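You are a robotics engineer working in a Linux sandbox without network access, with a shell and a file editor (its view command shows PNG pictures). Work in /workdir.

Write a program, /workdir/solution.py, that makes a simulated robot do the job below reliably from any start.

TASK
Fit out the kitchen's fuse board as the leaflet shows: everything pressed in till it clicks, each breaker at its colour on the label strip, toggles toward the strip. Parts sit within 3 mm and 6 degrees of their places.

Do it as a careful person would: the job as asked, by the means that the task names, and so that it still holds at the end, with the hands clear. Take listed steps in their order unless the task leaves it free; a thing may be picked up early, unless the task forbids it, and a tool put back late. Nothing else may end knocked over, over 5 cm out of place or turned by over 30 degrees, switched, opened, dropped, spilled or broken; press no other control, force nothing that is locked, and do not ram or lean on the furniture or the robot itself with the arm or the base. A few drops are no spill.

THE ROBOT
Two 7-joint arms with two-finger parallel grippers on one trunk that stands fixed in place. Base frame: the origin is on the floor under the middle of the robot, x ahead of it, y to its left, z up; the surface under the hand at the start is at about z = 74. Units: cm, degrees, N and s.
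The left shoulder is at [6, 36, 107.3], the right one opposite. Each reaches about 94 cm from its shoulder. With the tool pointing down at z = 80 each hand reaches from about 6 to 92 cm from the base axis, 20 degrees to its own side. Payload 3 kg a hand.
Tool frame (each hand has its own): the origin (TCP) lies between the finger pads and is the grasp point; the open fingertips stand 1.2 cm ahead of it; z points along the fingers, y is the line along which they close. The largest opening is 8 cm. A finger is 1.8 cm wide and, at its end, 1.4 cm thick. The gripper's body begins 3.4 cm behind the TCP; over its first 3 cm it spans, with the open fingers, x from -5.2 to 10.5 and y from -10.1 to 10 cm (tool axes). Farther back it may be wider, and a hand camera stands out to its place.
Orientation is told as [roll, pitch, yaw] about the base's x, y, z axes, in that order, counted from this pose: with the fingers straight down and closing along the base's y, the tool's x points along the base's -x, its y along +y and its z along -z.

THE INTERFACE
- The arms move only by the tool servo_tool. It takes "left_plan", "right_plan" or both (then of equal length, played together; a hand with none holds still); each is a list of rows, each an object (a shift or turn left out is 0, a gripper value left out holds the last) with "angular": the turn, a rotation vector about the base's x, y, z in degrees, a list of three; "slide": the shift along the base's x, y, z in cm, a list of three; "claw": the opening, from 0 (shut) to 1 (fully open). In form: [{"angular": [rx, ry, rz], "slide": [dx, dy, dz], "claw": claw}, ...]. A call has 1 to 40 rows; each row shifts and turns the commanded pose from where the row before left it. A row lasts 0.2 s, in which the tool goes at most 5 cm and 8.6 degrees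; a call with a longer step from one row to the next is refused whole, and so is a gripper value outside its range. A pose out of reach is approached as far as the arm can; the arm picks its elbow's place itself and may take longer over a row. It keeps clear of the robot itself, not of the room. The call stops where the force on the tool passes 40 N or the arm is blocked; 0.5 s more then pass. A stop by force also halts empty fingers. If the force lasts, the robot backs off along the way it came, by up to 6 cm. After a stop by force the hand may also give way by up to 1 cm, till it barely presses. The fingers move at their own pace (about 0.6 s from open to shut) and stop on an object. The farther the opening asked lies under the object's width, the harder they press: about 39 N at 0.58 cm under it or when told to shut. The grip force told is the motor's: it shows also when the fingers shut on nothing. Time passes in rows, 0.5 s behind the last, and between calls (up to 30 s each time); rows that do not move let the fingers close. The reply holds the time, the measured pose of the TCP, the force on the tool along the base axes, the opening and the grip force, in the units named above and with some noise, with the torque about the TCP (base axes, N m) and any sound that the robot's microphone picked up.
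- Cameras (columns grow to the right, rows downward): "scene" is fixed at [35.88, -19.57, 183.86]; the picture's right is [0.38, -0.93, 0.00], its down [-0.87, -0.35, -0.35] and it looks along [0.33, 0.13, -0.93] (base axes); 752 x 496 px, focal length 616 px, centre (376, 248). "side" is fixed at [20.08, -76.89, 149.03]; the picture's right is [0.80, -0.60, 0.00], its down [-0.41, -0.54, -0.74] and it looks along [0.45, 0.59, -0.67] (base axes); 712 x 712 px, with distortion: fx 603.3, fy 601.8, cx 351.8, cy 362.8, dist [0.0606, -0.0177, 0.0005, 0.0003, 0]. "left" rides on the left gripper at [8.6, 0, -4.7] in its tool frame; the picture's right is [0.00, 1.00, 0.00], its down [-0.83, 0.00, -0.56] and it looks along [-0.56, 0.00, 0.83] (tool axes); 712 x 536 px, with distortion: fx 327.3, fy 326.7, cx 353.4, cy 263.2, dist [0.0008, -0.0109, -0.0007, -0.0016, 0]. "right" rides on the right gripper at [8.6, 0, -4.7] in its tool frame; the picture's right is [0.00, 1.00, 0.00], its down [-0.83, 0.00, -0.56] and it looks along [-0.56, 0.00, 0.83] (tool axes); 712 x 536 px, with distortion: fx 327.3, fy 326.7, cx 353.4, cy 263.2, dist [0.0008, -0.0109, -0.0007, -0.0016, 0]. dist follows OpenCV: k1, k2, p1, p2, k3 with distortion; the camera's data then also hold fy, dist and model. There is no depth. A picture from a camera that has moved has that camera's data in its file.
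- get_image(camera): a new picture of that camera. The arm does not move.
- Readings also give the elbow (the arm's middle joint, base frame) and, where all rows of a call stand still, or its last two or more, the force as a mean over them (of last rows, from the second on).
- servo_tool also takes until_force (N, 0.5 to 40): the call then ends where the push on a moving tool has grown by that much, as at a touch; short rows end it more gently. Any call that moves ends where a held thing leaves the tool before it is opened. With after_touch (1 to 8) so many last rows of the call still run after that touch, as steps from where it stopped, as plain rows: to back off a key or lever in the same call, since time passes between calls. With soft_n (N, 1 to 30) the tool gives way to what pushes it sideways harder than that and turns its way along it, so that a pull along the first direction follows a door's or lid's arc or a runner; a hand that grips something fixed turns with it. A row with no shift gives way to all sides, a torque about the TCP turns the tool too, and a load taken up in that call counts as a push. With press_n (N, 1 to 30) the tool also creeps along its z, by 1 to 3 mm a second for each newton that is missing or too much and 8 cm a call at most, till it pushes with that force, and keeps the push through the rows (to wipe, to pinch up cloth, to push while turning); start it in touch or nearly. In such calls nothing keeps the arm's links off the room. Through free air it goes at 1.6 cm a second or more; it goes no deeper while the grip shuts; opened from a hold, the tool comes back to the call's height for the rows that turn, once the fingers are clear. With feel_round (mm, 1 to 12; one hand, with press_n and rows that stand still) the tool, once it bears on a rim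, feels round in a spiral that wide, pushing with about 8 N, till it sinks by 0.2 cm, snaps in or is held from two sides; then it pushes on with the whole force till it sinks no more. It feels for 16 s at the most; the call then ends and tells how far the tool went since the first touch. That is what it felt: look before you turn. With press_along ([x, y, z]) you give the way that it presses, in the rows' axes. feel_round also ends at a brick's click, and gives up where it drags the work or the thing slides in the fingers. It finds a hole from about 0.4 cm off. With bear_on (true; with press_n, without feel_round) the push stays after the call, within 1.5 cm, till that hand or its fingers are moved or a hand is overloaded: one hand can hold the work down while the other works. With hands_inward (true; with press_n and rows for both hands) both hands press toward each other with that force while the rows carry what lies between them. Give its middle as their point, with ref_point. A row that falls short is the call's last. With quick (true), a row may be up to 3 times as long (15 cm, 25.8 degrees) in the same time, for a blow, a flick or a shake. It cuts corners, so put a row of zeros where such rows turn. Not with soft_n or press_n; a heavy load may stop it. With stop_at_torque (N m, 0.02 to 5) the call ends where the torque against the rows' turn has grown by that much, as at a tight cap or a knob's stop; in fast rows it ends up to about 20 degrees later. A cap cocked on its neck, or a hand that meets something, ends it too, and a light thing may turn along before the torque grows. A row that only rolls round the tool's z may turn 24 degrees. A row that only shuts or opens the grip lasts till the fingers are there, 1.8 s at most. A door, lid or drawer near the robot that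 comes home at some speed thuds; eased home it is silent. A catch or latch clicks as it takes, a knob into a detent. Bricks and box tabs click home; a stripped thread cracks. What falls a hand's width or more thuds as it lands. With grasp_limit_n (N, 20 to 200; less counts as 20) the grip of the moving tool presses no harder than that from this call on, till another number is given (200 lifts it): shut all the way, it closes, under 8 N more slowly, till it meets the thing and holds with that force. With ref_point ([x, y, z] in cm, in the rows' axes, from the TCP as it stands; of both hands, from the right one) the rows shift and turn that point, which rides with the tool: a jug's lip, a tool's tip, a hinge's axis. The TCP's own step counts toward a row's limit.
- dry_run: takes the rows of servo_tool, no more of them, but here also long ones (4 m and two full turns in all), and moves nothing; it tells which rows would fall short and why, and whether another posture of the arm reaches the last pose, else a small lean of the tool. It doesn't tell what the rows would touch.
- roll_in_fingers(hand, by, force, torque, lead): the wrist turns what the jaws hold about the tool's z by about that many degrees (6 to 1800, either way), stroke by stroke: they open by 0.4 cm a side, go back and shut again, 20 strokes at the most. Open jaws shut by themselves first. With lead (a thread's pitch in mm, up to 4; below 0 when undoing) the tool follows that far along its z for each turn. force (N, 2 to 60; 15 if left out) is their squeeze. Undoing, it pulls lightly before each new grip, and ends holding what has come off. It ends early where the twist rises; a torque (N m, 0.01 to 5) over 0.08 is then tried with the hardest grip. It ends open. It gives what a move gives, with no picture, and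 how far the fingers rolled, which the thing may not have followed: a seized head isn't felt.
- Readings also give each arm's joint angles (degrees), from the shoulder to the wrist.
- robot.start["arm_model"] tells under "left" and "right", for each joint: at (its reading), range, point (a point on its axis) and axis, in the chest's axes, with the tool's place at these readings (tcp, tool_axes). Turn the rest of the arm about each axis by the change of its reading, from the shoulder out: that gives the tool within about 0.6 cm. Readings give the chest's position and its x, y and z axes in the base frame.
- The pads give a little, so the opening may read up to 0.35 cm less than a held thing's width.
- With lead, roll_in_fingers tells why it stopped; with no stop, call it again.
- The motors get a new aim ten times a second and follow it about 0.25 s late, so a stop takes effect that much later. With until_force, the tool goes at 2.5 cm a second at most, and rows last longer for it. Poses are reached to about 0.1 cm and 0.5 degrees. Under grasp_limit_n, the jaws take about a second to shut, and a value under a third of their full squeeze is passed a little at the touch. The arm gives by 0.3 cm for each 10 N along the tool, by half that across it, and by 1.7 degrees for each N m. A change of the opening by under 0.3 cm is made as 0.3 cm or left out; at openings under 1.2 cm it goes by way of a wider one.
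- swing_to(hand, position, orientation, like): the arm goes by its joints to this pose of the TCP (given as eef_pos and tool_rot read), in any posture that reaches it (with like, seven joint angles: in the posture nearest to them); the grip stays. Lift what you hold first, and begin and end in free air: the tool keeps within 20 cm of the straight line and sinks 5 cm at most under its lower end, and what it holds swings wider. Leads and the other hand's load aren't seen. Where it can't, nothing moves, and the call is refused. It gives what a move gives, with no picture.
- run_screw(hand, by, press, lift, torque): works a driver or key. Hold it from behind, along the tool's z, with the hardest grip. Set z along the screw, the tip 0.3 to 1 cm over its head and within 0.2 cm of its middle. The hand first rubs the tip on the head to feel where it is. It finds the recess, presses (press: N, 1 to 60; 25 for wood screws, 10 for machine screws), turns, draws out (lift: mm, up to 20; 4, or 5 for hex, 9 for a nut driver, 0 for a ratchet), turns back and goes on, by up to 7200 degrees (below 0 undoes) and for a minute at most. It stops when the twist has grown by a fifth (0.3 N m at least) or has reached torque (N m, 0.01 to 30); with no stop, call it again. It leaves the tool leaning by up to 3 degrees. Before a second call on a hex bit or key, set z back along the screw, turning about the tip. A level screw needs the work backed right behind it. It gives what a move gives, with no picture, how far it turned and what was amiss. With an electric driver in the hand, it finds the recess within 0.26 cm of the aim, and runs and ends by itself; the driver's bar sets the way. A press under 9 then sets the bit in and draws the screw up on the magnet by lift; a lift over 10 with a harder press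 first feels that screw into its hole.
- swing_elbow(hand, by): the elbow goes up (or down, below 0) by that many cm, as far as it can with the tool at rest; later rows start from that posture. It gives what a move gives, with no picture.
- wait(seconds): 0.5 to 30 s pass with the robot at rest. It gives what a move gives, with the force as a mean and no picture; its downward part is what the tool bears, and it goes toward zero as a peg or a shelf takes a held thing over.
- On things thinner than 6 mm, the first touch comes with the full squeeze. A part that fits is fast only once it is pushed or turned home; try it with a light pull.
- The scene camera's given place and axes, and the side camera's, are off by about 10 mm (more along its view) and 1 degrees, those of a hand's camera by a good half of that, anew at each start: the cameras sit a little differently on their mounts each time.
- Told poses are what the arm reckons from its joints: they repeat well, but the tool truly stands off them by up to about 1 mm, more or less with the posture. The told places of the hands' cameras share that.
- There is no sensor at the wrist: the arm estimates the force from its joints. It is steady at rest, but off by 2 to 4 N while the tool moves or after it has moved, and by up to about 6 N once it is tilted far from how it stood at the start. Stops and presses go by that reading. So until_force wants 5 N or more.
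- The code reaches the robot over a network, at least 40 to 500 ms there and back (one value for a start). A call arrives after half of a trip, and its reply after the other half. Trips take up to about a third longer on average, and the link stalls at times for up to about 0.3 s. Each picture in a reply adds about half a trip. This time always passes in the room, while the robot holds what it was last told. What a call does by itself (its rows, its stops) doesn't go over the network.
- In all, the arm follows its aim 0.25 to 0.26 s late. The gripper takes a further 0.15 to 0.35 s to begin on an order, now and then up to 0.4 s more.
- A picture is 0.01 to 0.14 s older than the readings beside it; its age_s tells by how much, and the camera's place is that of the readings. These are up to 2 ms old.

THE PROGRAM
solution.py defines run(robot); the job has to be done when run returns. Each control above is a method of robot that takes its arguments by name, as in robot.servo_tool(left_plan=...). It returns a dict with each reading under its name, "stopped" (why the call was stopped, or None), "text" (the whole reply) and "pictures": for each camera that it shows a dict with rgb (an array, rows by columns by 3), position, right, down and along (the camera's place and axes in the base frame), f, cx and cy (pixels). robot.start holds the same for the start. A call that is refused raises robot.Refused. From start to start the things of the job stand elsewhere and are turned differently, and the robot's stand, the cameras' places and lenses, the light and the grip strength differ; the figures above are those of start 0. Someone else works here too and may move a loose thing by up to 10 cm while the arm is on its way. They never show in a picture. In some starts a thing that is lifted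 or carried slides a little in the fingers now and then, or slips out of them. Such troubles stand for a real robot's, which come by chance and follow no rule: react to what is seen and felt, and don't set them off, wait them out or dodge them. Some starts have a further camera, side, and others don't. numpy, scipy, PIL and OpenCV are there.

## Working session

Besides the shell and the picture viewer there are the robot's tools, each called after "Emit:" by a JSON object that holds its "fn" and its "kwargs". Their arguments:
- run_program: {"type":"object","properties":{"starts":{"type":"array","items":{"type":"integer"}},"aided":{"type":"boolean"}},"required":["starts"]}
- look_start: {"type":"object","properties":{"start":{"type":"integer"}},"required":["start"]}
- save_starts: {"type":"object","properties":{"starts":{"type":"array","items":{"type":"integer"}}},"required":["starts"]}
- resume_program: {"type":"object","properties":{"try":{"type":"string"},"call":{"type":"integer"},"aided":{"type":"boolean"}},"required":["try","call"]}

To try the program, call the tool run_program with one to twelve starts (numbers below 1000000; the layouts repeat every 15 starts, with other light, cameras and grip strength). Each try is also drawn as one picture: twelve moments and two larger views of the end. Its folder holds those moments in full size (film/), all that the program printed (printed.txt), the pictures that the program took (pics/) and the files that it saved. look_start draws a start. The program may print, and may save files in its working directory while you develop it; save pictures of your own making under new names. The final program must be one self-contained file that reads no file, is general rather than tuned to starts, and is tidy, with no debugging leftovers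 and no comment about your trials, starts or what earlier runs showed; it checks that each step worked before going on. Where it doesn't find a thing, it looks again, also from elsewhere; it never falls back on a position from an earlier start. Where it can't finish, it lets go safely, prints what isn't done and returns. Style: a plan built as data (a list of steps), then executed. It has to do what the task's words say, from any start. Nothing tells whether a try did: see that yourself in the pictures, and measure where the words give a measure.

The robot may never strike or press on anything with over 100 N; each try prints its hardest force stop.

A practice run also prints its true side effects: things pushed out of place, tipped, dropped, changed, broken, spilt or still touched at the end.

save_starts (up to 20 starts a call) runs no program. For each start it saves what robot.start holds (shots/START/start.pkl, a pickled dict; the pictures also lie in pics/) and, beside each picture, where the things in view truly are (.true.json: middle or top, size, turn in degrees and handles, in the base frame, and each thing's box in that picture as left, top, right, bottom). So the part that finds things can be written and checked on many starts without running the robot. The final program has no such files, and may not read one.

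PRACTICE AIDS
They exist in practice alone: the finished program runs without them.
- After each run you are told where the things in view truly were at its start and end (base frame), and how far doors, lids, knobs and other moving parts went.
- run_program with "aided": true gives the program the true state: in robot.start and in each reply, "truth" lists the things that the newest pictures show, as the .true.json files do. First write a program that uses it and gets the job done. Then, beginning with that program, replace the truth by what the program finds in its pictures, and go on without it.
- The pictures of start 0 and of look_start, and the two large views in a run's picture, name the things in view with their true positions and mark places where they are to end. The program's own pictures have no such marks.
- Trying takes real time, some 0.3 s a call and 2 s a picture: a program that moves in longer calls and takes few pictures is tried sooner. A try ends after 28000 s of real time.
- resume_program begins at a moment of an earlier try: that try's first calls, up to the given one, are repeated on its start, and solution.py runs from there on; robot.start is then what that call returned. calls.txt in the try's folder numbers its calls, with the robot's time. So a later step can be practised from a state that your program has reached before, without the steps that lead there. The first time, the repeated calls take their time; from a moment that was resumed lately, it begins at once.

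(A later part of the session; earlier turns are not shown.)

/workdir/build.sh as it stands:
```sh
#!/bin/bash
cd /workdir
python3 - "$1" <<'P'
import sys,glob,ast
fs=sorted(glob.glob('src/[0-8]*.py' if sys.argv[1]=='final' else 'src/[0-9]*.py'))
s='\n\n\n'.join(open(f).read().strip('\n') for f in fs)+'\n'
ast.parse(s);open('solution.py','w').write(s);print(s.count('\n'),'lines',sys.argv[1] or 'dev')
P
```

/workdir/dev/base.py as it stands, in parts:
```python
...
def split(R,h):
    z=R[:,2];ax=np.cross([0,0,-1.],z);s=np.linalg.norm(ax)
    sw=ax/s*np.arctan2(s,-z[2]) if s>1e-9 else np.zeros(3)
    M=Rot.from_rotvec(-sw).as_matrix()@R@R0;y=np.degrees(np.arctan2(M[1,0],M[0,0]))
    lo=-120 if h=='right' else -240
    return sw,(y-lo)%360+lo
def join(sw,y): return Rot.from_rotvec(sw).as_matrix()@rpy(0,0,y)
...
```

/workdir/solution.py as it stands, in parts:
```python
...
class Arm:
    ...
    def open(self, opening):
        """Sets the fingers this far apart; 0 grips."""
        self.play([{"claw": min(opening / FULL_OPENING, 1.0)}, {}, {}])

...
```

```bash
cd /workdir; cut -c1-200 /tmp/st7.txt; grep -c leant runs/039_*/log.txt; grep -n -B12 -A3 "on its way down" runs/039_start113/log.txt | cut -c1-260 | head -50
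```

```text
start1200 - strip True missing [] greb0.95 blub0.45 redm0.81 purm0.67 blum0.64 oram0.68 grem0.82 grog0.94 blam0.82 whim0.85 tab [64. 25.] leaf 2
start1201 - strip True missing [] greb0.81 blub0.70 redm0.87 purm0.56 blum0.58 oram0.68 grem0.83 grog1.07 blam0.80 whim0.94 tab [64. 24.] leaf 2
start1202 - strip True missing [] greb0.90 blub0.69 redm0.87 purm0.64 blum0.58 oram0.70 grem0.80 grog1.22 blam0.79 whim0.87 tab [64. 24.] leaf 2
start1203 - strip True missing [] greb0.75 blub0.71 redm0.84 purm0.56 blum0.67 oram0.65 grem0.72 grog0.69 blam0.67 whim0.81 tab [64. 25.] leaf 2
start1204 - strip True missing [] greb0.80 blub0.72 redm0.92 purm0.57 blum0.62 oram0.75 grem0.86 grog0.86 blam0.85 whim0.78 tab [24. 64.] leaf 2
start1205 - strip True missing [] greb0.70 blub0.51 redm0.89 purm0.56 blum0.78 oram0.67 grem0.71 grog1.10 blam0.84 whim0.94 tab [64. 25.] leaf 2
start106 - strip True missing [] greb0.74 blub0.79 redm0.82 purm0.51 blum0.59 oram0.73 grem0.70 grog0.97 blam0.74 whim0.83 tab [64. 25.] leaf 2
start107 - strip True missing [] greb0.91 blub0.64 redm0.85 purm0.62 blum0.63 oram0.70 grem0.79 grog1.04 blam0.71 whim0.86 tab [64. 25.] leaf 2
start108 - strip True missing [] greb0.81 blub0.73 redm0.94 purm0.63 blum0.65 oram0.72 grem0.76 grog0.76 blam0.96 whim0.79 tab [64. 25.] leaf 2
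start109 - strip True missing [] greb0.73 blub0.62 redm0.73 purm0.50 blum0.55 oram0.39 grem0.76 grog0.64 blam0.70 whim0.69 tab [24. 64.] leaf 2
start110 - strip True missing [] greb0.72 blub0.50 redm0.86 purm0.62 blum0.78 oram0.67 grem0.74 grog0.94 blam0.90 whim0.77 tab [64. 25.] leaf 2
start1204 - strip True missing [] greb0.83 blub0.71 redm0.96 purm0.60 blum0.57 oram0.75 grem0.87 grog0.80 blam0.85 whim0.80 tab [24. 64.] leaf 2
start1206 - strip True missing [] greb0.76 blub0.79 redm0.92 purm0.62 blum0.58 oram0.80 grem0.88 grog1.11 blam0.70 whim0.92 tab [64. 25.] leaf 2
start1207 - strip True missing [] greb0.60 blub0.70 redm0.90 purm0.58 blum0.84 oram0.71 grem0.69 grog0.88 blam0.81 whim0.86 tab [64. 25.] leaf 2
start1208 - strip True missing [] greb0.68 blub0.63 redm0.91 purm0.66 blum0.59 oram0.56 grem0.81 grog0.84 blam0.77 whim0.68 tab [64. 24.] leaf 2
start1209 - strip True missing [] greb0.84 blub0.81 redm0.90 purm0.64 blum0.86 oram0.76 grem0.83 grog1.08 blam0.87 whim0.85 tab [64. 25.] leaf 2
start1210 - strip True missing [] greb0.73 blub0.64 redm0.67 purm0.56 blum0.67 oram0.69 grem0.73 grog0.79 blam0.58 whim0.75 tab [64. 25.] leaf 2
start1211 - strip True missing [] greb0.59 blub0.56 redm0.90 purm0.69 blum0.63 oram0.77 grem0.84 grog1.13 blam0.87 whim0.84 tab [25. 64.] leaf 2
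start111 - strip True missing [] greb0.65 blub0.71 redm0.78 purm0.53 blum0.49 oram0.75 grem0.83 grog1.03 blam0.62 whim0.87 tab [64. 24.] leaf 2
start112 - strip True missing [] greb0.77 blub0.69 redm0.94 purm0.47 blum0.83 oram0.75 grem0.69 grog0.93 blam0.82 whim0.94 tab [64. 25.] leaf 2
start113 - strip True missing [] greb0.69 blub0.57 redm0.87 purm0.46 blum0.63 oram0.38 grem0.81 grog0.51 blam0.59 whim0.67 tab [64. 24.] leaf 2
start114 - strip True missing [] greb0.94 blub0.81 redm0.81 purm0.62 blum0.78 oram0.67 grem0.66 grog0.97 blam0.77 whim0.79 tab [64. 25.] leaf 2
start115 - strip True missing [] greb0.89 blub0.73 redm0.89 purm0.71 blum0.80 oram0.76 grem0.88 grog0.95 blam0.73 whim0.82 tab [64. 25.] leaf 2
start116 - strip True missing [] greb0.64 blub0.54 redm0.81 purm0.62 blum0.53 oram0.76 grem0.75 grog0.85 blam0.81 whim0.81 tab [24. 64.] leaf 2
runs/039_start110/log.txt:0
runs/039_start113/log.txt:0
runs/039_start99/log.txt:0
218-    c216 l n2  [77.07, 23.67, 83.0] [0.3, -0.2, -90.7] F [2.6, 0.8, -1.7] op 4.51 20.7 t 465.8 
219-    c217 l n6 until=6  [77.05, 23.73, 80.59] [0.3, -0.2, -90.7] F [1.0, 0.9, -1.9] op 4.51 20.8 t 467.8 
220-    c218 l n7 until=6  [77.02, 23.73, 79.99] [0.0, -0.3, -90.2] F [0.9, 0.0, 0.5] op 4.51 20.9 t 469.7 ['stopped in row 5 (left hand): the force on the tool changed by as much as was asked; the c']
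221-    c219 l n3  [77.02, 23.72, 79.99] [0.0, -0.3, -90.2] F [0.7, -0.1, 0.8] op 6.11 0.1 t 471.7 
222-    c220 l n2  [77.0, 23.71, 84.47] [0.1, -0.3, -90.2] F [-0.1, -0.1, -0.2] op 6.11 0.1 t 473.0 
223-MOVE c221 for blue bar right rib: left blue bar [82.02  6.66 75.25] w1.4/6.0 tilt15 head-213 st69.0 -> park[71.51 -7.98] up0 tilt15 head-180 st66.8 cost 21.0 t1.9
224-    c222 l n3  [77.01, 23.7, 84.46] [0.0, -0.3, -90.2] F [-0.1, 0.1, -0.6] op 6.11 0.0 t 475.9 
225-    c223 l n20  [82.04, 6.63, 84.07] [0.0, 14.7, 147.0] F [0.1, 2.8, -0.6] op 6.11 0.1 t 480.7 
226-    c224 elbow left [13.7, 59.5, 10.8, 64.9, -8.2, 41.9, -189.5] None
227-  place [ 0.04  0.04 -0.  ]/[-0.  -0.   0.3] share 0.87 True
228-    c226 l n2  [82.04, 6.78, 84.09] [0.0, 14.8, 147.6] F [-1.4, -1.7, -1.2] op 6.11 0.0 t 484.1 
229-    c227 l n17 until=6  [82.06, 6.79, 79.8] [-0.1, 15.2, 147.9] F [0.4, -0.2, -2.8] op 6.11 0.1 t 487.0 ['stopped in row 11 (left hand): the force on the tool changed by as much as was asked; the ']
230:  !take: the hand met something on its way down to the blue bar
231-    c228 l n3  [82.08, 6.79, 79.83] [-0.1, 15.2, 147.9] F [0.5, -0.2, -2.9] op 6.11 0.0 t 488.5 
232-    c229 l n4  [82.08, 6.76, 88.01] [-0.1, 15.2, 147.9] F [1.6, -0.3, -2.4] op 6.11 0.0 t 490.1 
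233-    c230 r n3  [40.08, -63.08, 103.38] [-0.3, -0.1, 0.2] F [-0.6, 2.8, -1.3] op 8.0 0.3 t 491.5 
```

```bash
cd /workdir; grep -v "^    c\|^  seat\|^  place" runs/039_start99/log.txt | sed -n '/label 2 of/,/label 6 of/p' | sed 's/^\(parts t[0-9]* missing \[[^]]*\]\).*\( [a-z]*([^()]*up[^()]*)\).*/\1\2/' | cut -c1-210; grep "left the tool\|thud" runs/039_start99/log.txt | cut -c1-150
```

```text
MOVE c288 for black module label 2 of the strip: right black module [ 77.97 -41.91  77.63] w4.5/6.1 tilt0 head79 st63.7 -> SEAT tilt0 head90 st62.5 cost 0.0 t3.5
  !press_home: the part left the fingers
  INSPECT black module [ 78.66 -41.27  77.63] q0.93 4 -> [ 78.68 -41.26  77.64] up[-0.  0.  1.] q0.83 [('black trip switch', [78.7, -41.4, 77.6], 0)]
parts t67 missing [] puru(59.0,11.9,5 q0.67) bluu(62.9,19.3,-27 q0.75) orau(61.4,-35.2,-27 q0.87) greu(82.0,28.6,-30 q0.78) puru(62.3,-54.0,19 q0.74) puru(61.0,-45.9,-1 q0.70) orau(77.9,12.4,-6 q0.77) greu(65.9
MOVE c347 for black module label 2 of the strip: right black module [61.66  2.06 77.64] w4.5/6.1 tilt0 head90 st58.8 -> SEAT tilt0 head90 st62.5 cost 0.0 t3.7
  hold [-0.02 -0.02 -0.  ]/[-0.7 -0.2 -0.1] share 0.91 of 2
  hold [ 0.01 -0.02  0.03]/[ 0.  -0.1 -0.1] share 0.89 of 2
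  PRESS black module touch [ 0.05 -0.18  0.18]/[ 0.2 -0.2 -0. ] end [0.02 0.11 0.06]/[-0.1 -0.1 -0.1] click True
MOVE c368 for purple module label 3 of the strip: right purple module [58.97 11.95 77.64] w4.5/6.1 tilt0 head95 st62.8 -> SEAT tilt0 head90 st61.5 cost 0.9 t0.4
  hold [-0.04 -0.02  0.02]/[-0.2  0.   0. ] share 0.92 of 2
  hold [-0.   -0.01 -0.  ]/[0. 0. 0.] share 0.89 of 2
  PRESS purple module touch [ 0.03 -0.06  0.2 ]/[-0.2 -0.1  0. ] end [-0.01  0.07  0.05]/[-0.7 -0.1  0.1] click True
MOVE c390 for blue module label 4 of the strip: right blue module [62.91 19.34 77.63] w4.5/6.1 tilt5 head63 st69.0 -> SEAT tilt5 head90 st60.3 cost 1.5 t0.2
  !press_home: the part left the fingers
  INSPECT blue module [65.57 15.71 77.63] q0.84 4 -> [65.6  15.7  77.64] up[-0. -0.  1.] q0.94 [('blue breaker', [65.6, 15.7, 77.6], 0)]
  INSPECT white module [62.73 28.99 77.3 ] q0.39 4 -> [62.77 29.   77.3 ] up[-0.  0.  1.] q0.66 [('white blank', [62.8, 29.0, 77.3], 0)]
parts t117 missing [] orau(61.4,-35.2,-27 q0.88) greu(82.0,28.6,-30 q0.80) puru(62.3,-54.0,19 q0.74) puru(61.0,-45.9,-1 q0.75) orau(77.9,12.4,-6 q0.78) greu(65.9,-41.3,8 q0.73) whiu(73.1,-52.4,20 q0.79) blau(78
MOVE c458 for blue module label 4 of the strip: right blue module [65.6  15.7  77.64] w4.5/6.1 tilt5 head68 st68.6 -> SEAT tilt5 head90 st60.3 cost 4.7 t5.9
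  hold [-0.05 -0.03  0.1 ]/[-0.7  0.2 -0. ] share 0.94 of 2
  hold [ 0.01 -0.03 -0.02]/[ 0.  -0.2 -0. ] share 0.91 of 2
  PRESS blue module touch [0.   0.05 0.16]/[ 0.1 -0.  -0.1] end [-0.03  0.12  0.03]/[-0.4  0.1 -0. ] click True
MOVE c479 for orange module label 5 of the strip: right orange module [ 61.42 -35.19  77.64] w4.5/6.1 tilt0 head63 st46.9 -> SEAT tilt0 head90 st60.3 cost 0.9 t0.4
  !press_home: the part left the fingers
  INSPECT orange module [ 81.65 -28.8   78.2 ] q0.48 4 -> [ 81.62 -28.79  78.31] up[ 0.07 -0.97 -0.22] q0.53 [('orange breaker', [81.7, -28.9, 78.2], 105)]
  INSPECT white module [62.75 28.97 77.3 ] q0.34 4 -> [62.77 28.98 77.3 ] up[-0.  0.  1.] q0.67 [('white blank', [62.8, 29.0, 77.3], 0)]
parts t113 missing [] orau(81.6,-28.8,-109 q0.53 z78.3 up[ 0.07 -0.97 -0.22])
MOVE c553 for orange module label 5 of the strip: right orange module [ 81.62 -28.79  78.31] w0.0/0.0 tilt15 head30 st59.7 -> drag[ 77.56 -25.43] up103 tilt15 head30 st59.2 cost 59.5 t5.3
  INSPECT orange module [ 80.97 -26.37  78.31] q1.00 4 -> [ 81.64 -27.65  78.23] up[ 0.13 -0.97 -0.2 ] q0.46 [('orange breaker', [81.7, -27.8, 78.2], 103)]
MOVE c572 for orange module label 5 of the strip: right orange module [ 81.64 -27.65  78.23] w4.6/6.2 tilt12 head60 st68.9 -> park[ 68.8  -64.28] up90 tilt5 head-30 st56.0 cost 25.6 t6.3
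  !set_down: the part left the fingers
  INSPECT orange module [ 81.66 -61.49  74.85] q0.73 4 -> [ 81.7  -61.54  74.99] up[-0.   -1.    0.01] q0.99 [('orange breaker', [81.7, -61.7, 74.9], 90)]
  INSPECT white module [62.75 28.98 77.3 ] q0.34 4 -> [62.76 28.98 77.3 ] up[-0.  0.  1.] q0.68 [('white blank', [62.8, 29.0, 77.3], 0)]
parts t106 missing [] orau(81.7,-61.5,168 q0.99 z75.0 up[-0.   -1.    0.01])
MOVE c642 for orange module label 5 of the strip: left orange module [77.86 12.38 77.63] w4.5/6.1 tilt15 head-96 st66.3 -> SEAT tilt15 head-90 st71.1 cost 8.6 t2.6
  !press_home: the part left the fingers
  INSPECT orange module [77.91 12.33 77.63] q0.78 4 -> [77.95 12.3  77.64] up[-0.  0.  1.] q0.88 []
  INSPECT orange module [ 81.67 -61.5   74.85] q0.77 4 -> [ 81.7  -61.54  74.96] up[-0.   -1.    0.01] q1.02 [('orange breaker', [81.7, -61.7, 74.9], 90)]
  INSPECT white module [62.73 28.97 77.3 ] q0.39 4 -> [62.77 28.98 77.3 ] up[-0.  0.  1.] q0.67 [('white blank', [62.8, 29.0, 77.3], 0)]
parts t171 missing [] orau(81.7,-61.5,168 q1.02 z75.0 up[-0.   -1.    0.01])
MOVE c727 for orange module label 5 of the strip: left orange module [77.95 12.3  77.64] w1.7/3.3 tilt0 head-6 st67.4 -> park[68.48  7.57] up0 tilt0 head-30 st60.4 cost 8.1 t5.6
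  !check_hold: the orange module is not held as it was taken
  !set_down: the orange module is not held as it was taken
  INSPECT orange module [ 81.69 -61.49  74.85] q0.75 4 -> [ 81.7  -61.53  74.99] up[ 0.   -1.    0.01] q1.02 [('orange breaker', [81.7, -61.7, 74.9], 90)]
  INSPECT orange module [79.23 11.31 77.63] q0.73 4 -> [79.26 11.28 77.64] up[-0. -0.  1.] q0.81 []
  INSPECT white module [62.74 28.99 77.3 ] q0.34 4 -> [62.77 28.99 77.3 ] up[0. 0. 1.] q0.65 [('white blank', [62.8, 29.0, 77.3], 0)]
parts t190 missing [] orau(81.7,-61.5,168 q1.02 z75.0 up[ 0.   -1.    0.01])
MOVE c810 for orange module label 5 of the strip: left orange module [79.26 11.28 77.64] w4.5/6.1 tilt5 head-150 st67.5 -> park[68.48  7.57] up0 tilt5 head-120 st60.0 cost 7.9 t4.5
  hold [-0.02  0.05  0.02]/[0.4 0.6 0.4] share 0.94 of 2
MOVE c828 for orange module label 5 of the strip: right orange module [68.48  7.57 77.64] w4.5/6.1 tilt0 head60 st67.4 -> SEAT tilt0 head90 st60.3 cost 0.9 t3.3
  hold [ 0.01 -0.03  0.  ]/[-0.5 -0.1 -0.1] share 0.91 of 2
  hold [-0.03 -0.04  0.01]/[-0.1 -0.1  0.1] share 0.90 of 2
  PRESS orange module touch [ 0.   -0.    0.17]/[-0.  -0.3 -0.1] end [0.01 0.08 0.02]/[-0.3 -0.3 -0. ] click True
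MOVE c851 for green module label 6 of the strip: right green module [ 65.89 -41.26  77.63] w4.5/6.1 tilt0 head98 st51.8 -> SEAT tilt0 head90 st59.8 cost 0.9 t0.3
    c297 r n16  [77.96, -35.08, 86.29] [-0.4, -0.1, 81.0] F [0.5, -0.5, -0.7] op 4.22 0.1 t 549.3 ['stopped in row 5 (right hand): the held thing left
    c399 r n15  [68.45, 12.93, 86.68] [-0.1, -4.8, 68.3] F [-0.6, 0.7, 0.1] op 4.22 0.1 t 764.1 ['stopped in row 5 (right hand): the held thing left t
    c488 r n13  [71.5, -21.99, 86.25] [0.0, 0.1, 80.3] F [-1.8, 0.5, 0.2] op 4.22 0.1 t 974.6 ['stopped in row 9 (right hand): the held thing left the
    c581 r n21  [72.28, -61.93, 78.54] [-0.7, -3.6, -22.8] F [0.4, 0.1, -0.4] op 4.28 0.0 t 1216.5 ['stopped in row 18 (right hand): the held thing le
    c652 l n13  [76.59, 5.44, 83.05] [0.0, -15.2, -94.4] F [-1.0, 2.3, -1.9] op 4.12 0.2 t 1393.9 ['stopped in row 4 (left hand): the held thing left 
    c928 r n13  [71.45, -37.41, 85.93] [-0.2, 0.0, 89.2] F [0.8, 0.3, -2.0] op 4.2 0.0 t 2047.1 ['stopped in row 7 (right hand): the held thing left t
```

```bash
cd /workdir; for r in runs/02[89]_* runs/03[2-9]_*; do echo -n "$(basename $r | sed 's/_start/:/')=$(grep -c 'left the fingers' $r/printed.txt) "; done; echo; sed -n '/MOVE c727/,/parts t/p' runs/039_start99/log.txt | cut -c1-190 | head -20
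```

```text
028:94=1 028:95=0 028:96=0 028:97=2 028:98=4 028:99=1 029:100=5 029:101=2 029:102=1 029:103=0 029:104=2 029:105=0 032:1200=0 032:1201=1 032:1202=2 032:1203=0 032:1204=0 032:1205=0 033:1200=1 034:106=3 034:107=0 034:108=2 034:109=1 034:110=0 034:1204=0 035:1206=3 035:1207=1 035:1208=0 035:1209=0 035:1210=1 035:1211=3 036:1211=0 037:111=2 037:112=0 037:113=1 037:114=3 037:115=0 037:116=0 039:110=0 039:113=1 039:99=6 
MOVE c727 for orange module label 5 of the strip: left orange module [77.95 12.3  77.64] w1.7/3.3 tilt0 head-6 st67.4 -> park[68.48  7.57] up0 tilt0 head-30 st60.4 cost 8.1 t5.6
    c728 l n3  [63.04, 31.21, 85.61] [0.1, 0.0, 82.6] F [0.4, 1.0, -1.0] op 3.32 0.0 t 1609.1 
    c729 l n15  [77.93, 12.33, 83.65] [-0.1, 0.0, -6.3] F [0.9, 1.5, 0.4] op 3.32 0.0 t 1612.7 
  place [-0.    0.03  0.  ]/[-0.   0.  -0.1] share 0.83 True
    c731 l n2  [77.93, 12.34, 83.69] [-0.1, 0.0, -6.2] F [0.6, 1.1, 0.5] op 3.32 0.0 t 1613.8 
    c732 l n12 until=6  [77.94, 12.33, 78.65] [-0.1, 0.0, -6.2] F [1.7, 2.4, 2.4] op 3.32 0.1 t 1616.8 
    c733 l n2 until=8  [77.95, 12.32, 78.55] [-0.1, 0.0, -6.2] F [1.4, 2.2, 2.3] op 3.32 0.1 t 1617.8 
    c734 l n3  [77.94, 12.32, 78.57] [0.4, -0.1, -6.2] F [2.2, 2.3, 2.0] op 1.76 39.6 t 1619.4 
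    c735 l n3  [77.94, 12.32, 78.56] [0.4, -0.1, -6.2] F [1.7, 2.7, 2.1] op 1.76 20.3 t 1620.5 
    c736 l n7  [68.49, 7.6, 81.61] [-0.1, 0.1, -29.9] F [-0.1, 2.3, -2.5] op 1.76 22.2 t 1623.1 
  !check_hold: the orange module is not held as it was taken
  !set_down: the orange module is not held as it was taken
    c738 l n7  [77.53, 12.11, 81.55] [0.0, 0.0, -59.9] F [1.8, 1.1, -1.4] op 1.76 22.1 t 1627.2 
    c739 l n20 until=6  [77.59, 12.02, 81.4] [0.0, 0.0, -59.9] F [2.0, 2.2, -1.0] op 1.76 22.0 t 1628.5 ['stopped in row 3 (left hand): the force on the tool changed by as much as was asked;
    c740 l n3  [77.59, 12.02, 81.4] [0.0, 0.0, -59.9] F [1.9, 2.2, -0.7] op 3.24 0.6 t 1630.0 
    c741 l n3  [77.52, 12.03, 87.98] [0.0, -0.1, -59.8] F [1.4, 0.8, -2.3] op 3.24 0.1 t 1631.2 
    c742 r n3  [40.03, -62.91, 103.32] [0.1, 0.2, -0.1] F [1.1, 0.3, -0.8] op 8.0 0.2 t 1632.4 
    c743 l n23  [40.09, 62.96, 103.19] [-0.3, 0.2, -0.4] F [1.5, -0.2, -0.6] op 3.24 0.0 t 1637.5 
    c744 r n15  [75.04, -56.94, 102.18] [0.0, -0.2, 89.9] F [-0.5, -0.3, -0.1] op 8.0 0.1 t 1641.1 
    c746 r n15  [67.78, -49.96, 102.38] [-0.1, 0.0, 0.1] F [0.7, 0.1, 0.5] op 8.0 0.0 t 1644.8 
```

```bash
cd /workdir; ./build.sh final; cp -r src src_040; cp solution.py dev/final_040.py; awk 'length>120' solution.py | wc -l; python3 -m pyflakes solution.py 2>&1 | head; grep -n -i "truth\|open(\"\|pickle\|debug\|log(" solution.py | grep -v "np.log"; python3 - <<'E'
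import ast,re,collections
s=open('/workdir/solution.py').read();t=ast.parse(s)
names=[n.name for n in ast.walk(t) if isinstance(n,(ast.FunctionDef,ast.ClassDef))]+[x.id for n in t.body if isinstance(n,ast.Assign) for tt in n.targets for x in ast.walk(tt) if isinstance(x,ast.Name)]
print('unused:',[n for n in names if len(re.findall(r'\b%s\b'%n,s))<2])
exec(compile(s,'s','exec'),{})
E
df -h /workdir | tail -1
```

```text
1921 lines final
0
python3.13: No module named pyflakes
unused: ['run', '__add__', '__len__', '__getitem__']
/dev/vda        252G  4.5G   77G   6% /
```

Emit:
{"fn": "run_program", "kwargs": {"starts": [1212,1213,1214,1215,1216]}}

```text
start 1212: the program ran to its end; ended at 1785 s after 873 calls; force stops 0; side effects: none; picture: runs/040_start1212/film.png
truly, at the start (base frame, cm): cable grommet middle [83.9, 19.1, 74.8], turned -80.0 degrees; cable grommet middle [65.4, -60.9, 74.8], turned -94.0 degrees; cable grommet middle [86.4, -57.9, 74.8], turned -101.0 degrees; green earth bar middle [86.6, -38.7, 75.2], turned -98.0 degrees; blue neutral bar middle [84.1, 7.1, 75.2], turned -73.0 degrees; blue neutral bar middle [90.1, 17.1, 75.2], turned -99.0 degrees; red main switch middle [73.3, 8.0, 77.6], turned -98.0 degrees; black trip switch middle [62.5, 4.0, 77.6], turned -53.0 degrees; purple breaker middle [60.7, -46.5, 77.6], turned -84.0 degrees; blue breaker middle [63.2, 20.1, 77.6], turned -89.0 degrees; orange breaker middle [72.2, -48.2, 77.6], turned -94.0 degrees; green breaker middle [76.5, 19.4, 77.6], turned -96.0 degrees; white blank middle [65.4, 30.3, 77.3], turned -98.0 degrees; black trip switch middle [75.9, -41.0, 77.6], turned -64.0 degrees; purple breaker middle [62.9, 14.5, 77.6], turned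 -105.0 degrees; purple breaker middle [59.2, -54.4, 77.6], turned -105.0 degrees
truly, at the end (base frame, cm): cable grommet middle [83.2, -27.0, 75.7], turned 8.0 degrees; cable grommet middle [83.2, -7.0, 75.7], turned -169.0 degrees; cable grommet middle [83.2, -17.0, 75.7], turned -106.0 degrees; green earth bar middle [78.6, -7.0, 76.8], turned 90.0 degrees; blue neutral bar middle [78.6, -27.0, 76.8], turned -90.0 degrees; blue neutral bar middle [78.6, -17.0, 76.8], turned -90.0 degrees; red main switch middle [71.5, -4.4, 79.4], turned -90.0 degrees; black trip switch middle [71.5, -8.0, 79.4], turned -90.0 degrees; purple breaker middle [71.5, -23.3, 79.4], turned -90.0 degrees; blue breaker middle [71.5, -12.5, 79.4], turned -90.0 degrees; orange breaker middle [71.5, -14.3, 79.4], turned -90.0 degrees; green breaker middle [71.5, -28.7, 79.4], turned -90.0 degrees; white blank middle [71.5, -30.5, 79.1], turned -90.0 degrees; black trip switch middle [71.5, -20.6, 79.4], turned -90.0 degrees; purple breaker middle [71.5, -25.1, 79.4], turned -90.0 degrees; purple breaker middle [71.5, -10.7, 79.4], turned -90.0 degrees
right hole: the hand met something on its way; looking again.
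left rib: the part left the fingers; looking again.
label 11 of the strip: the part left the fingers; looking again.
label 12 of the strip: the part left the fingers; looking again.
All parts clicked home.

start 1213: the program ran to its end; ended at 1017 s after 559 calls; force stops 1, the hardest at 40 N; side effects: none; picture: runs/040_start1213/film.png
truly, at the start (base frame, cm): cable grommet middle [84.6, 32.8, 74.8], turned -77.0 degrees; cable grommet middle [70.6, -55.8, 74.8], turned -119.0 degrees; cable grommet middle [90.9, -46.7, 74.8], turned -101.0 degrees; green earth bar middle [85.7, -31.9, 75.2], turned -109.0 degrees; blue neutral bar middle [90.3, 16.3, 75.2], turned -104.0 degrees; blue neutral bar middle [90.5, 30.0, 75.2], turned -95.0 degrees; red main switch middle [74.3, 15.3, 77.6], turned -74.0 degrees; black trip switch middle [64.2, 17.3, 77.6], turned -91.0 degrees; purple breaker middle [60.4, -39.0, 77.6], turned -95.0 degrees; blue breaker middle [64.4, 27.7, 77.6], turned -81.0 degrees; orange breaker middle [76.9, -36.4, 77.6], turned -88.0 degrees; green breaker middle [77.4, 27.7, 77.6], turned -83.0 degrees; white blank middle [60.7, 34.7, 77.3], turned -72.0 degrees; black trip switch middle [76.0, -29.5, 77.6], turned -89.0 degrees; purple breaker middle [62.2, 22.9, 77.6], turned -92.0 degrees; purple breaker middle [70.7, -48.0, 77.6], turned -80.0 degrees
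truly, at the end (base frame, cm): cable grommet middle [83.2, 3.0, 75.7], turned -104.0 degrees; cable grommet middle [83.2, -7.0, 75.7], turned -159.0 degrees; cable grommet middle [83.2, -17.0, 75.7], turned -97.0 degrees; green earth bar middle [78.6, 3.0, 76.8], turned -90.0 degrees; blue neutral bar middle [78.6, -17.0, 76.8], turned -90.0 degrees; blue neutral bar middle [78.6, -7.0, 76.8], turned -90.0 degrees; red main switch middle [71.5, 5.6, 79.4], turned -90.0 degrees; black trip switch middle [71.5, 2.0, 79.4], turned -90.0 degrees; purple breaker middle [71.5, -0.7, 79.4], turned -90.0 degrees; blue breaker middle [71.5, -2.5, 79.4], turned -90.0 degrees; orange breaker middle [71.5, -4.3, 79.4], turned -90.0 degrees; green breaker middle [71.5, -18.7, 79.4], turned -90.0 degrees; white blank middle [71.5, -20.5, 79.1], turned -90.0 degrees; black trip switch middle [71.5, -10.6, 79.4], turned -90.0 degrees; purple breaker middle [71.5, -15.1, 79.4], turned -90.0 degrees; purple breaker middle [71.5, -13.3, 79.4], turned -90.0 degrees
All parts clicked home.

start 1214: the program ran to its end; ended at 3933 s after 1627 calls; force stops 0; side effects: fuses way2 on the floor; picture: runs/040_start1214/film.png
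truly, at the start (base frame, cm): cable grommet middle [77.6, 29.3, 74.8], turned -119.0 degrees; cable grommet middle [72.6, -54.3, 74.8], turned -91.0 degrees; cable grommet middle [77.4, -60.2, 74.8], turned -69.0 degrees; green earth bar middle [93.6, -36.8, 75.2], turned -106.0 degrees; blue neutral bar middle [84.5, 5.3, 75.2], turned -74.0 degrees; blue neutral bar middle [80.8, 18.3, 75.2], turned -97.0 degrees; red main switch middle [72.4, 6.8, 77.6], turned -84.0 degrees; black trip switch middle [60.0, 2.2, 77.6], turned -82.0 degrees; purple breaker middle [59.2, -47.7, 77.6], turned -95.0 degrees; blue breaker middle [61.7, 8.2, 77.6], turned -107.0 degrees; orange breaker middle [75.8, -45.8, 77.6], turned -80.0 degrees; green breaker middle [73.6, 19.9, 77.6], turned -78.0 degrees; white blank middle [65.8, 26.2, 77.3], turned -102.0 degrees; black trip switch middle [76.6, -38.6, 77.6], turned -95.0 degrees; purple breaker middle [61.7, 15.4, 77.6], turned -81.0 degrees; purple breaker middle [64.6, -53.2, 77.6], turned -99.0 degrees
truly, at the end (base frame, cm): cable grommet middle [83.2, -27.0, 75.7], turned -89.0 degrees; cable grommet middle [83.2, -17.0, 75.7], turned -131.0 degrees; cable grommet middle [83.2, -7.0, 75.7], turned -126.0 degrees; green earth bar middle [78.6, -7.0, 76.8], turned -90.0 degrees; blue neutral bar middle [78.6, -27.0, 76.8], turned -90.0 degrees; blue neutral bar middle [78.6, -17.0, 76.8], turned 90.0 degrees; red main switch middle [71.5, -4.4, 79.4], turned -90.0 degrees; black trip switch middle [41.8, -1.8, 4.1], turned -111.0 degrees; purple breaker middle [59.2, -47.7, 77.6], turned -95.0 degrees; blue breaker middle [71.5, -12.5, 79.4], turned -90.0 degrees; orange breaker middle [71.5, -14.3, 79.4],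 turned -90.0 degrees; green breaker middle [73.6, 19.9, 77.6], turned -78.0 degrees; white blank middle [65.8, 26.2, 77.3], turned -102.0 degrees; black trip switch middle [71.5, -8.0, 79.4], turned -90.0 degrees; purple breaker middle [61.2, 18.8, 74.9], turned 101.0 degrees; purple breaker middle [71.5, -10.7, 79.4], turned -90.0 degrees
left rib: the hand met something on its way down to the green bar; looking again.
left rib: the hand met something on its way down to the green bar; looking again.
left rib: the hand met something on its way down to the green bar; looking again.
left rib: the hand met something on its way down to the green bar; looking again.
left rib: the hand met something on its way down to the green bar; looking again.
left rib: the hand met something on its way down to the green bar; looking again.
middle rib: the part left the fingers; looking again.
label 2 of the strip: the part left the fingers; looking again.
label 8 of the strip: no black module was found; looking again.
label 8 of the strip: no black module was found; looking again.
label 8 of the strip: no black module was found; looking again.
Stopped: no black module was found. Not fitted: black module at label 8 of the strip; purple module at label 9 of the strip; purple module at label 10 of the strip; orange module at label 11 of the strip; green module at label 12 of the strip; white module at label 13 of the strip.

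start 1215: the program ran to its end; ended at 1348 s after 726 calls; force stops 0; side effects: none; picture: runs/040_start1215/film.png
truly, at the start (base frame, cm): cable grommet middle [75.0, 25.3, 74.8], turned -89.0 degrees; cable grommet middle [63.1, -57.7, 74.8], turned -113.0 degrees; cable grommet middle [86.3, -57.7, 74.8], turned -99.0 degrees; green earth bar middle [94.5, -38.2, 75.2], turned -99.0 degrees; blue neutral bar middle [88.1, 11.6, 75.2], turned -63.0 degrees; blue neutral bar middle [82.4, 25.5, 75.2], turned -110.0 degrees; red main switch middle [78.1, 4.5, 77.6], turned -78.0 degrees; black trip switch middle [64.2, 5.4, 77.6], turned -118.0 degrees; purple breaker middle [59.8, -45.3, 77.6], turned -81.0 degrees; blue breaker middle [62.7, 19.9, 77.6], turned -96.0 degrees; orange breaker middle [73.2, -48.0, 77.6], turned -65.0 degrees; green breaker middle [77.2, 19.3, 77.6], turned -92.0 degrees; white blank middle [63.9, 28.7, 77.3], turned -53.0 degrees; black trip switch middle [74.5, -39.4, 77.6], turned -75.0 degrees; purple breaker middle [63.1, 12.5, 77.6], turned -73.0 degrees; purple breaker middle [62.1, -52.4, 77.6], turned -78.0 degrees
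truly, at the end (base frame, cm): cable grommet middle [83.2, -27.0, 75.7], turned -96.0 degrees; cable grommet middle [83.2, -7.0, 75.7], turned 94.0 degrees; cable grommet middle [83.2, -17.0, 75.7], turned -84.0 degrees; green earth bar middle [78.6, -7.0, 76.8], turned -90.0 degrees; blue neutral bar middle [78.6, -27.0, 76.8], turned -90.0 degrees; blue neutral bar middle [78.6, -17.0, 76.8], turned -90.0 degrees; red main switch middle [71.5, -4.4, 79.4], turned -90.0 degrees; black trip switch middle [71.5, -20.6, 79.4], turned -90.0 degrees; purple breaker middle [71.5, -23.3, 79.4], turned -90.0 degrees; blue breaker middle [71.5, -12.5, 79.4], turned -90.0 degrees; orange breaker middle [71.5, -14.3, 79.4], turned -90.0 degrees; green breaker middle [71.5, -28.7, 79.4], turned -90.0 degrees; white blank middle [71.5, -30.5, 79.1], turned -90.0 degrees; black trip switch middle [71.5, -8.0, 79.4], turned -90.0 degrees; purple breaker middle [71.5, -25.1, 79.4], turned -90.0 degrees; purple breaker middle [71.5, -10.7, 79.4], turned -90.0 degrees
middle hole: the fingers did not close on the grommet as they should; looking again.
label 3 of the strip: the part left the fingers; looking again.
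All parts clicked home.

start 1216: the program ran to its end; ended at 1325 s after 647 calls; force stops 0; side effects: none; picture: runs/040_start1216/film.png
truly, at the start (base frame, cm): cable grommet middle [81.8, 25.2, 74.8], turned -105.0 degrees; cable grommet middle [72.0, -64.5, 74.8], turned -126.0 degrees; cable grommet middle [89.7, -56.6, 74.8], turned -74.0 degrees; green earth bar middle [88.7, -43.0, 75.2], turned -73.0 degrees; blue neutral bar middle [79.3, 8.6, 75.2], turned -98.0 degrees; blue neutral bar middle [84.1, 18.2, 75.2], turned -62.0 degrees; red main switch middle [71.5, 2.3, 77.6], turned -90.0 degrees; black trip switch middle [64.0, 8.3, 77.6], turned -85.0 degrees; purple breaker middle [63.9, -44.8, 77.6], turned -85.0 degrees; blue breaker middle [63.9, 18.3, 77.6], turned -67.0 degrees; orange breaker middle [74.6, -47.4, 77.6], turned -85.0 degrees; green breaker middle [74.4, 18.1, 77.6], turned -116.0 degrees; white blank middle [70.2, 31.9, 77.3], turned -80.0 degrees; black trip switch middle [76.9, -41.7, 77.6], turned -107.0 degrees; purple breaker middle [63.0, 13.0, 77.6], turned -90.0 degrees; purple breaker middle [64.6, -53.3, 77.6], turned -88.0 degrees
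truly, at the end (base frame, cm): cable grommet middle [83.2, -27.0, 75.7], turned -112.0 degrees; cable grommet middle [83.2, -7.0, 75.7], turned -129.0 degrees; cable grommet middle [83.2, -17.0, 75.7], turned -64.0 degrees; green earth bar middle [78.6, -7.0, 76.8], turned -90.0 degrees; blue neutral bar middle [78.6, -27.0, 76.8], turned -90.0 degrees; blue neutral bar middle [78.6, -17.0, 76.8], turned -90.0 degrees; red main switch middle [71.5, -4.4, 79.4], turned -90.0 degrees; black trip switch middle [71.5, -20.6, 79.4], turned -90.0 degrees; purple breaker middle [71.5, -10.7, 79.4], turned -90.0 degrees; blue breaker middle [71.5, -12.5, 79.4], turned -90.0 degrees; orange breaker middle [71.5, -14.3, 79.4], turned -90.0 degrees; green breaker middle [71.5, -16.1, 79.4], turned -90.0 degrees; white blank middle [71.5, -30.5, 79.1], turned -90.0 degrees; black trip switch middle [71.5, -8.0, 79.4], turned -90.0 degrees; purple breaker middle [71.5, -25.1, 79.4], turned -90.0 degrees; purple breaker middle [71.5, -23.3, 79.4], turned -90.0 degrees
label 6 of the strip: the part left the fingers; looking again.
All parts clicked home.
```

```bash
cd /workdir; cat dev/t_last.py; ls runs/040_start1214 runs/040_start1214/pics | head -20; awk '{print $1,$2,$4}' runs/040_start1214/calls.txt | python3 -c "
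import sys
L=[l.split() for l in sys.stdin];s=''.join({'servo_tool':'s','get_image':'G','dry_run':'d','swing_elbow':'e','swing_to':'w'}[l[2]] for l in L)
for i in range(0,len(s),100): print(i+1,L[i][1],s[i:i+100])"
```

```text
import sys,glob,os,json,cv2,numpy as np
r=glob.glob('/workdir/runs/'+sys.argv[1])[0];a,b=int(sys.argv[2]),int(sys.argv[3])
fs=sorted((f for f in glob.glob(r+'/pics/*.png') if '/000_' not in f),key=lambda f:int(os.path.basename(f).split('_')[0]))
cs=[int(l.split()[0]) for l in open(r+'/calls.txt') if 'get_image' in l];ims=[]
for c,f in zip(cs,fs):
    if a<=c<=b:
        j=json.load(open(f[:-3]+'json'));print(c,os.path.basename(f),np.round(j['position'],1),np.round(j['along'],2))
        im=cv2.resize(cv2.imread(f)[::-1,::-1].copy(),(534,402));cv2.putText(im,str(c),(4,18),0,.6,(0,255,255),2);ims.append(im)
while len(ims)%3: ims.append(ims[0]*0)
cv2.imwrite('/workdir/v/a.png',np.vstack([np.hstack(ims[k:k+3]) for k in range(0,len(ims),3)]))
runs/040_start1214:
calls.txt
film
film.png
pics
printed.txt
solution.py

runs/040_start1214/pics:
000_left.json
000_left.png
000_right.json
000_right.png
000_scene.json
000_scene.png
000_side.json
000_side.png
004_scene.json
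004_scene.png
009_right.json
1 4.0 ssGsseGseGsGsGsGseGseGsssGsGseGsGsGseGsGsdssGsssssseGssGsssssssssdssGssssssGssGsssssssdssGssssssGsss
101 212.0 ssswdssGssssssGssGsssssssssdssGssssssGsssssdssGsssssseGsGsGsGseGseGseGssseGsGsGsGsGseGseGsseGsGseGse
201 414.9 GdssseGsssssseGsGsGsGsGseGseGsssGseGseGsGsGsGsGsseGsGsGseGdssseGsssssseGsGsGsGsGseGseGsssGsGseGsGsGs
301 631.0 eGseGsseGsGsGseGdssseGsssssseGsGsGsGseGseGseGsssGsGsGsGsGseGseGsseGsGseGseGdssseGsssssseGsGsGsGsGseG
401 859.7 seGsssGseGseGsGsGseGseGsseGsGsGseGdssseGsssssseGsGsGsGseGseGseGsssGsGseGsGsGseGseGsseGsGsGseGdssGsss
501 1096.9 ssseGsGsGseGdsseGsssssseGsssssdsseGssssssGssGsssssssssdssGsssssseGsssssswdssGsssssssssseGseGseGsGsGs
601 1283.7 GseGssseGsGsGsGsGseGseGsseGsGsGseGdssGsssssseGsssssdsseGssssssGssssssseGsGsGseGdsseGssssssGssGssssss
701 1546.5 ssdssGsssssseGsssssswdssGssssssGssGsssssssssdsseGssssssGssGsssssssssdssGssssssssssGseGseGsGsGsGseGss
801 1731.8 sGsGsGsGsGseGseGseGsGseGseGseGsGseGseGswseGsGseGseGsseGsGseGseGseGsGsGseGsseGsGseGsGsGseGseGssseGsGs
901 2012.2 GsGsGseGseGseGsGsGseGseGsGseGseGswseGsGsGseGsseGsGseGseGseGsGsGseGdssGsssssseGssGsssssssdssGsssssseG
1001 2294.5 ssGsssssssssdsseGssssssGsssssdsseGssssssGsssssdsseGsssssseGssGssssssssdssGsssssseGssGssssssssdssGsss
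1101 2478.3 sssGssGssssssssdssGssssssGssGssssssssssGseGseGsGsGseGsGsssGsGsGsGsGseGseGseGsGsGseGswseGsGseGseGsseG
1201 2706.9 sGsGseGsseGsGseGseGssGsGseGsGsGseGseGssseGsGsGsGsGseGseGseGsGsGseGswseGsGseGseGsseGsGsGseGsseGsGsGse
1301 2977.6 GssGseGseGsGsGseGsGssseGsGsGsGsGseGseGsGsGseGseGswseGsGseGseGsseGsGseGseGsseGsGsGseGssGsGseGsGsGsGse
1401 3253.1 GssseGsGsGsGsGseGseGseGsGsGseGswseGsGsGseGsseGsGseGseGsseGsGsGseGssGsGsGsGsGseGsGssseGsGsGsGsGseGseG
1501 3546.4 sGsGseGseGswsGsGseGseGsseGsGsGseGsseGsGsGseGssGsGseGsGsGsGseGssseGsGsGsGsGseGseGseGsGsGseGswseGsGsGs
1601 3850.0 eGsseGsGseGseGseGsGseGseGsw
```

View /workdir/runs/040_start1214/film.png

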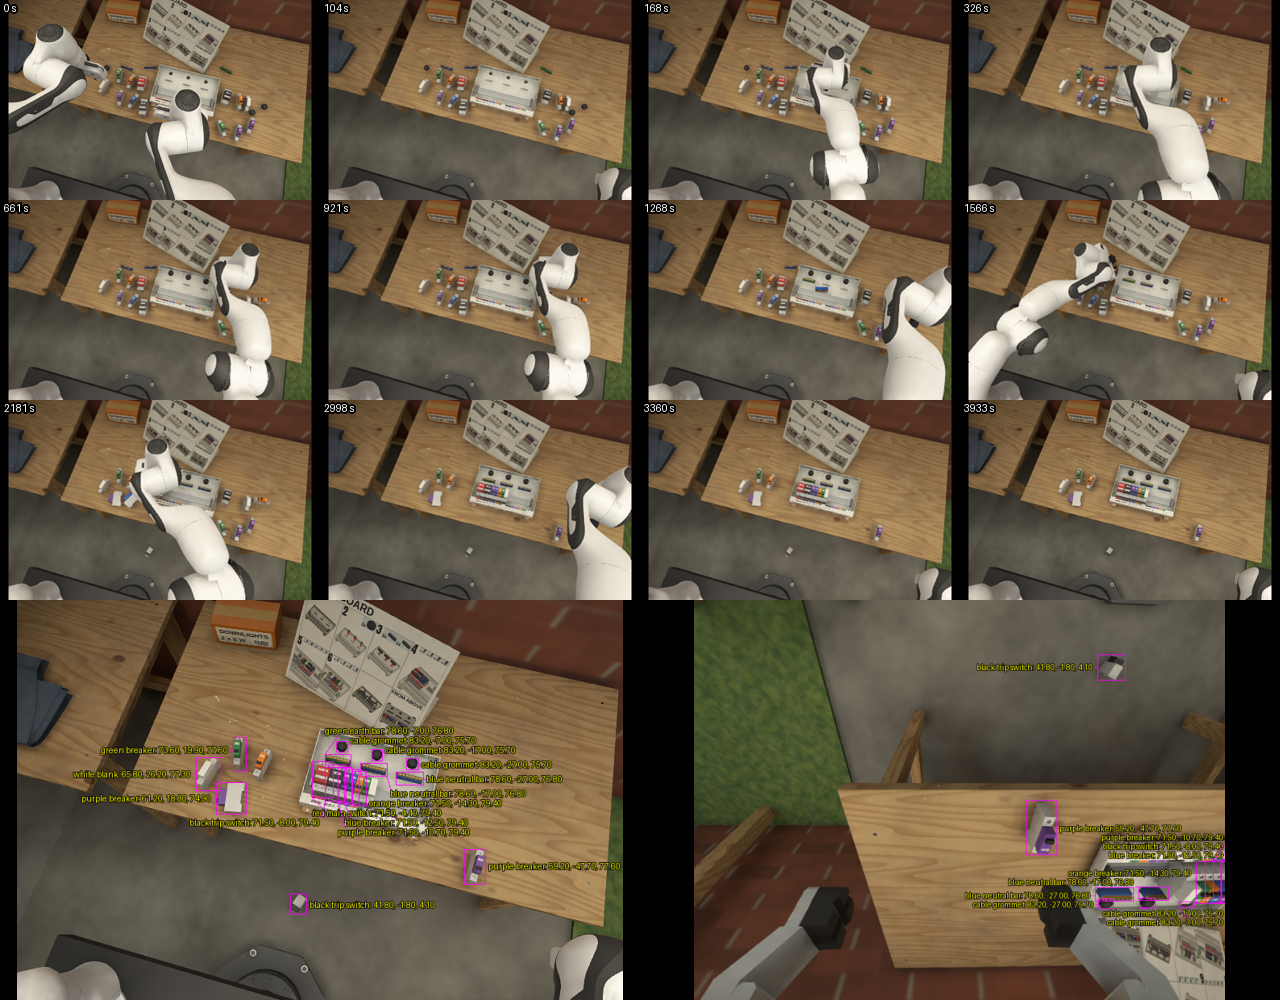

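```bash
cd /workdir; sed -n 778,795p runs/040_start1214/calls.txt | tr '\n' ';'; echo; python3 dev/t_last.py 040_start1214 780 812
```

```text
778 1687.8 s servo_tool;779 1689.3 s servo_tool;780 1690.3 s servo_tool;781 1691.7 s servo_tool;782 1696.6 s servo_tool;783 1696.7 s get_image;784 1700.3 s servo_tool;785 1701.2 s swing_elbow;786 1701.2 s get_image;787 1704.8 s servo_tool;788 1705.9 s swing_elbow;789 1705.9 s get_image;790 1708.7 s servo_tool;791 1708.7 s get_image;792 1712.0 s servo_tool;793 1712.1 s get_image;794 1715.7 s servo_tool;795 1715.7 s get_image;
783 843_right.png [ 74.9 -65.8 107. ] [-0.    0.56 -0.83]
786 846_right.png [ 59.3 -50.  107.2] [ 0.56  0.   -0.83]
789 849_right.png [ 74.9 -34.4 107.1] [ 0.   -0.56 -0.83]
791 851_right.png [ 70.7  -9.1 101.1] [ 0.19 -0.52 -0.83]
793 853_right.png [ 62.3 -17.1 101.1] [ 0.56  0.   -0.83]
795 855_right.png [ 75.  -29.7 101.1] [-0.01  0.56 -0.83]
798 858_right.png [ 77.7 -17.4 101. ] [-0.24  0.04 -0.97]
802 862_left.png [ 75.   31.6 107.1] [-0.   -0.56 -0.83]
804 864_left.png [ 59.4  15.9 107.2] [ 0.56 -0.   -0.83]
806 867_left.png [ 75.    0.3 107.1] [-0.    0.56 -0.83]
808 869_left.png [ 64.6 -20.2 101.1] [ 0.19  0.53 -0.83]
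810 871_left.png [ 57.9 -13.4 101.1] [ 0.56 -0.   -0.83]
```

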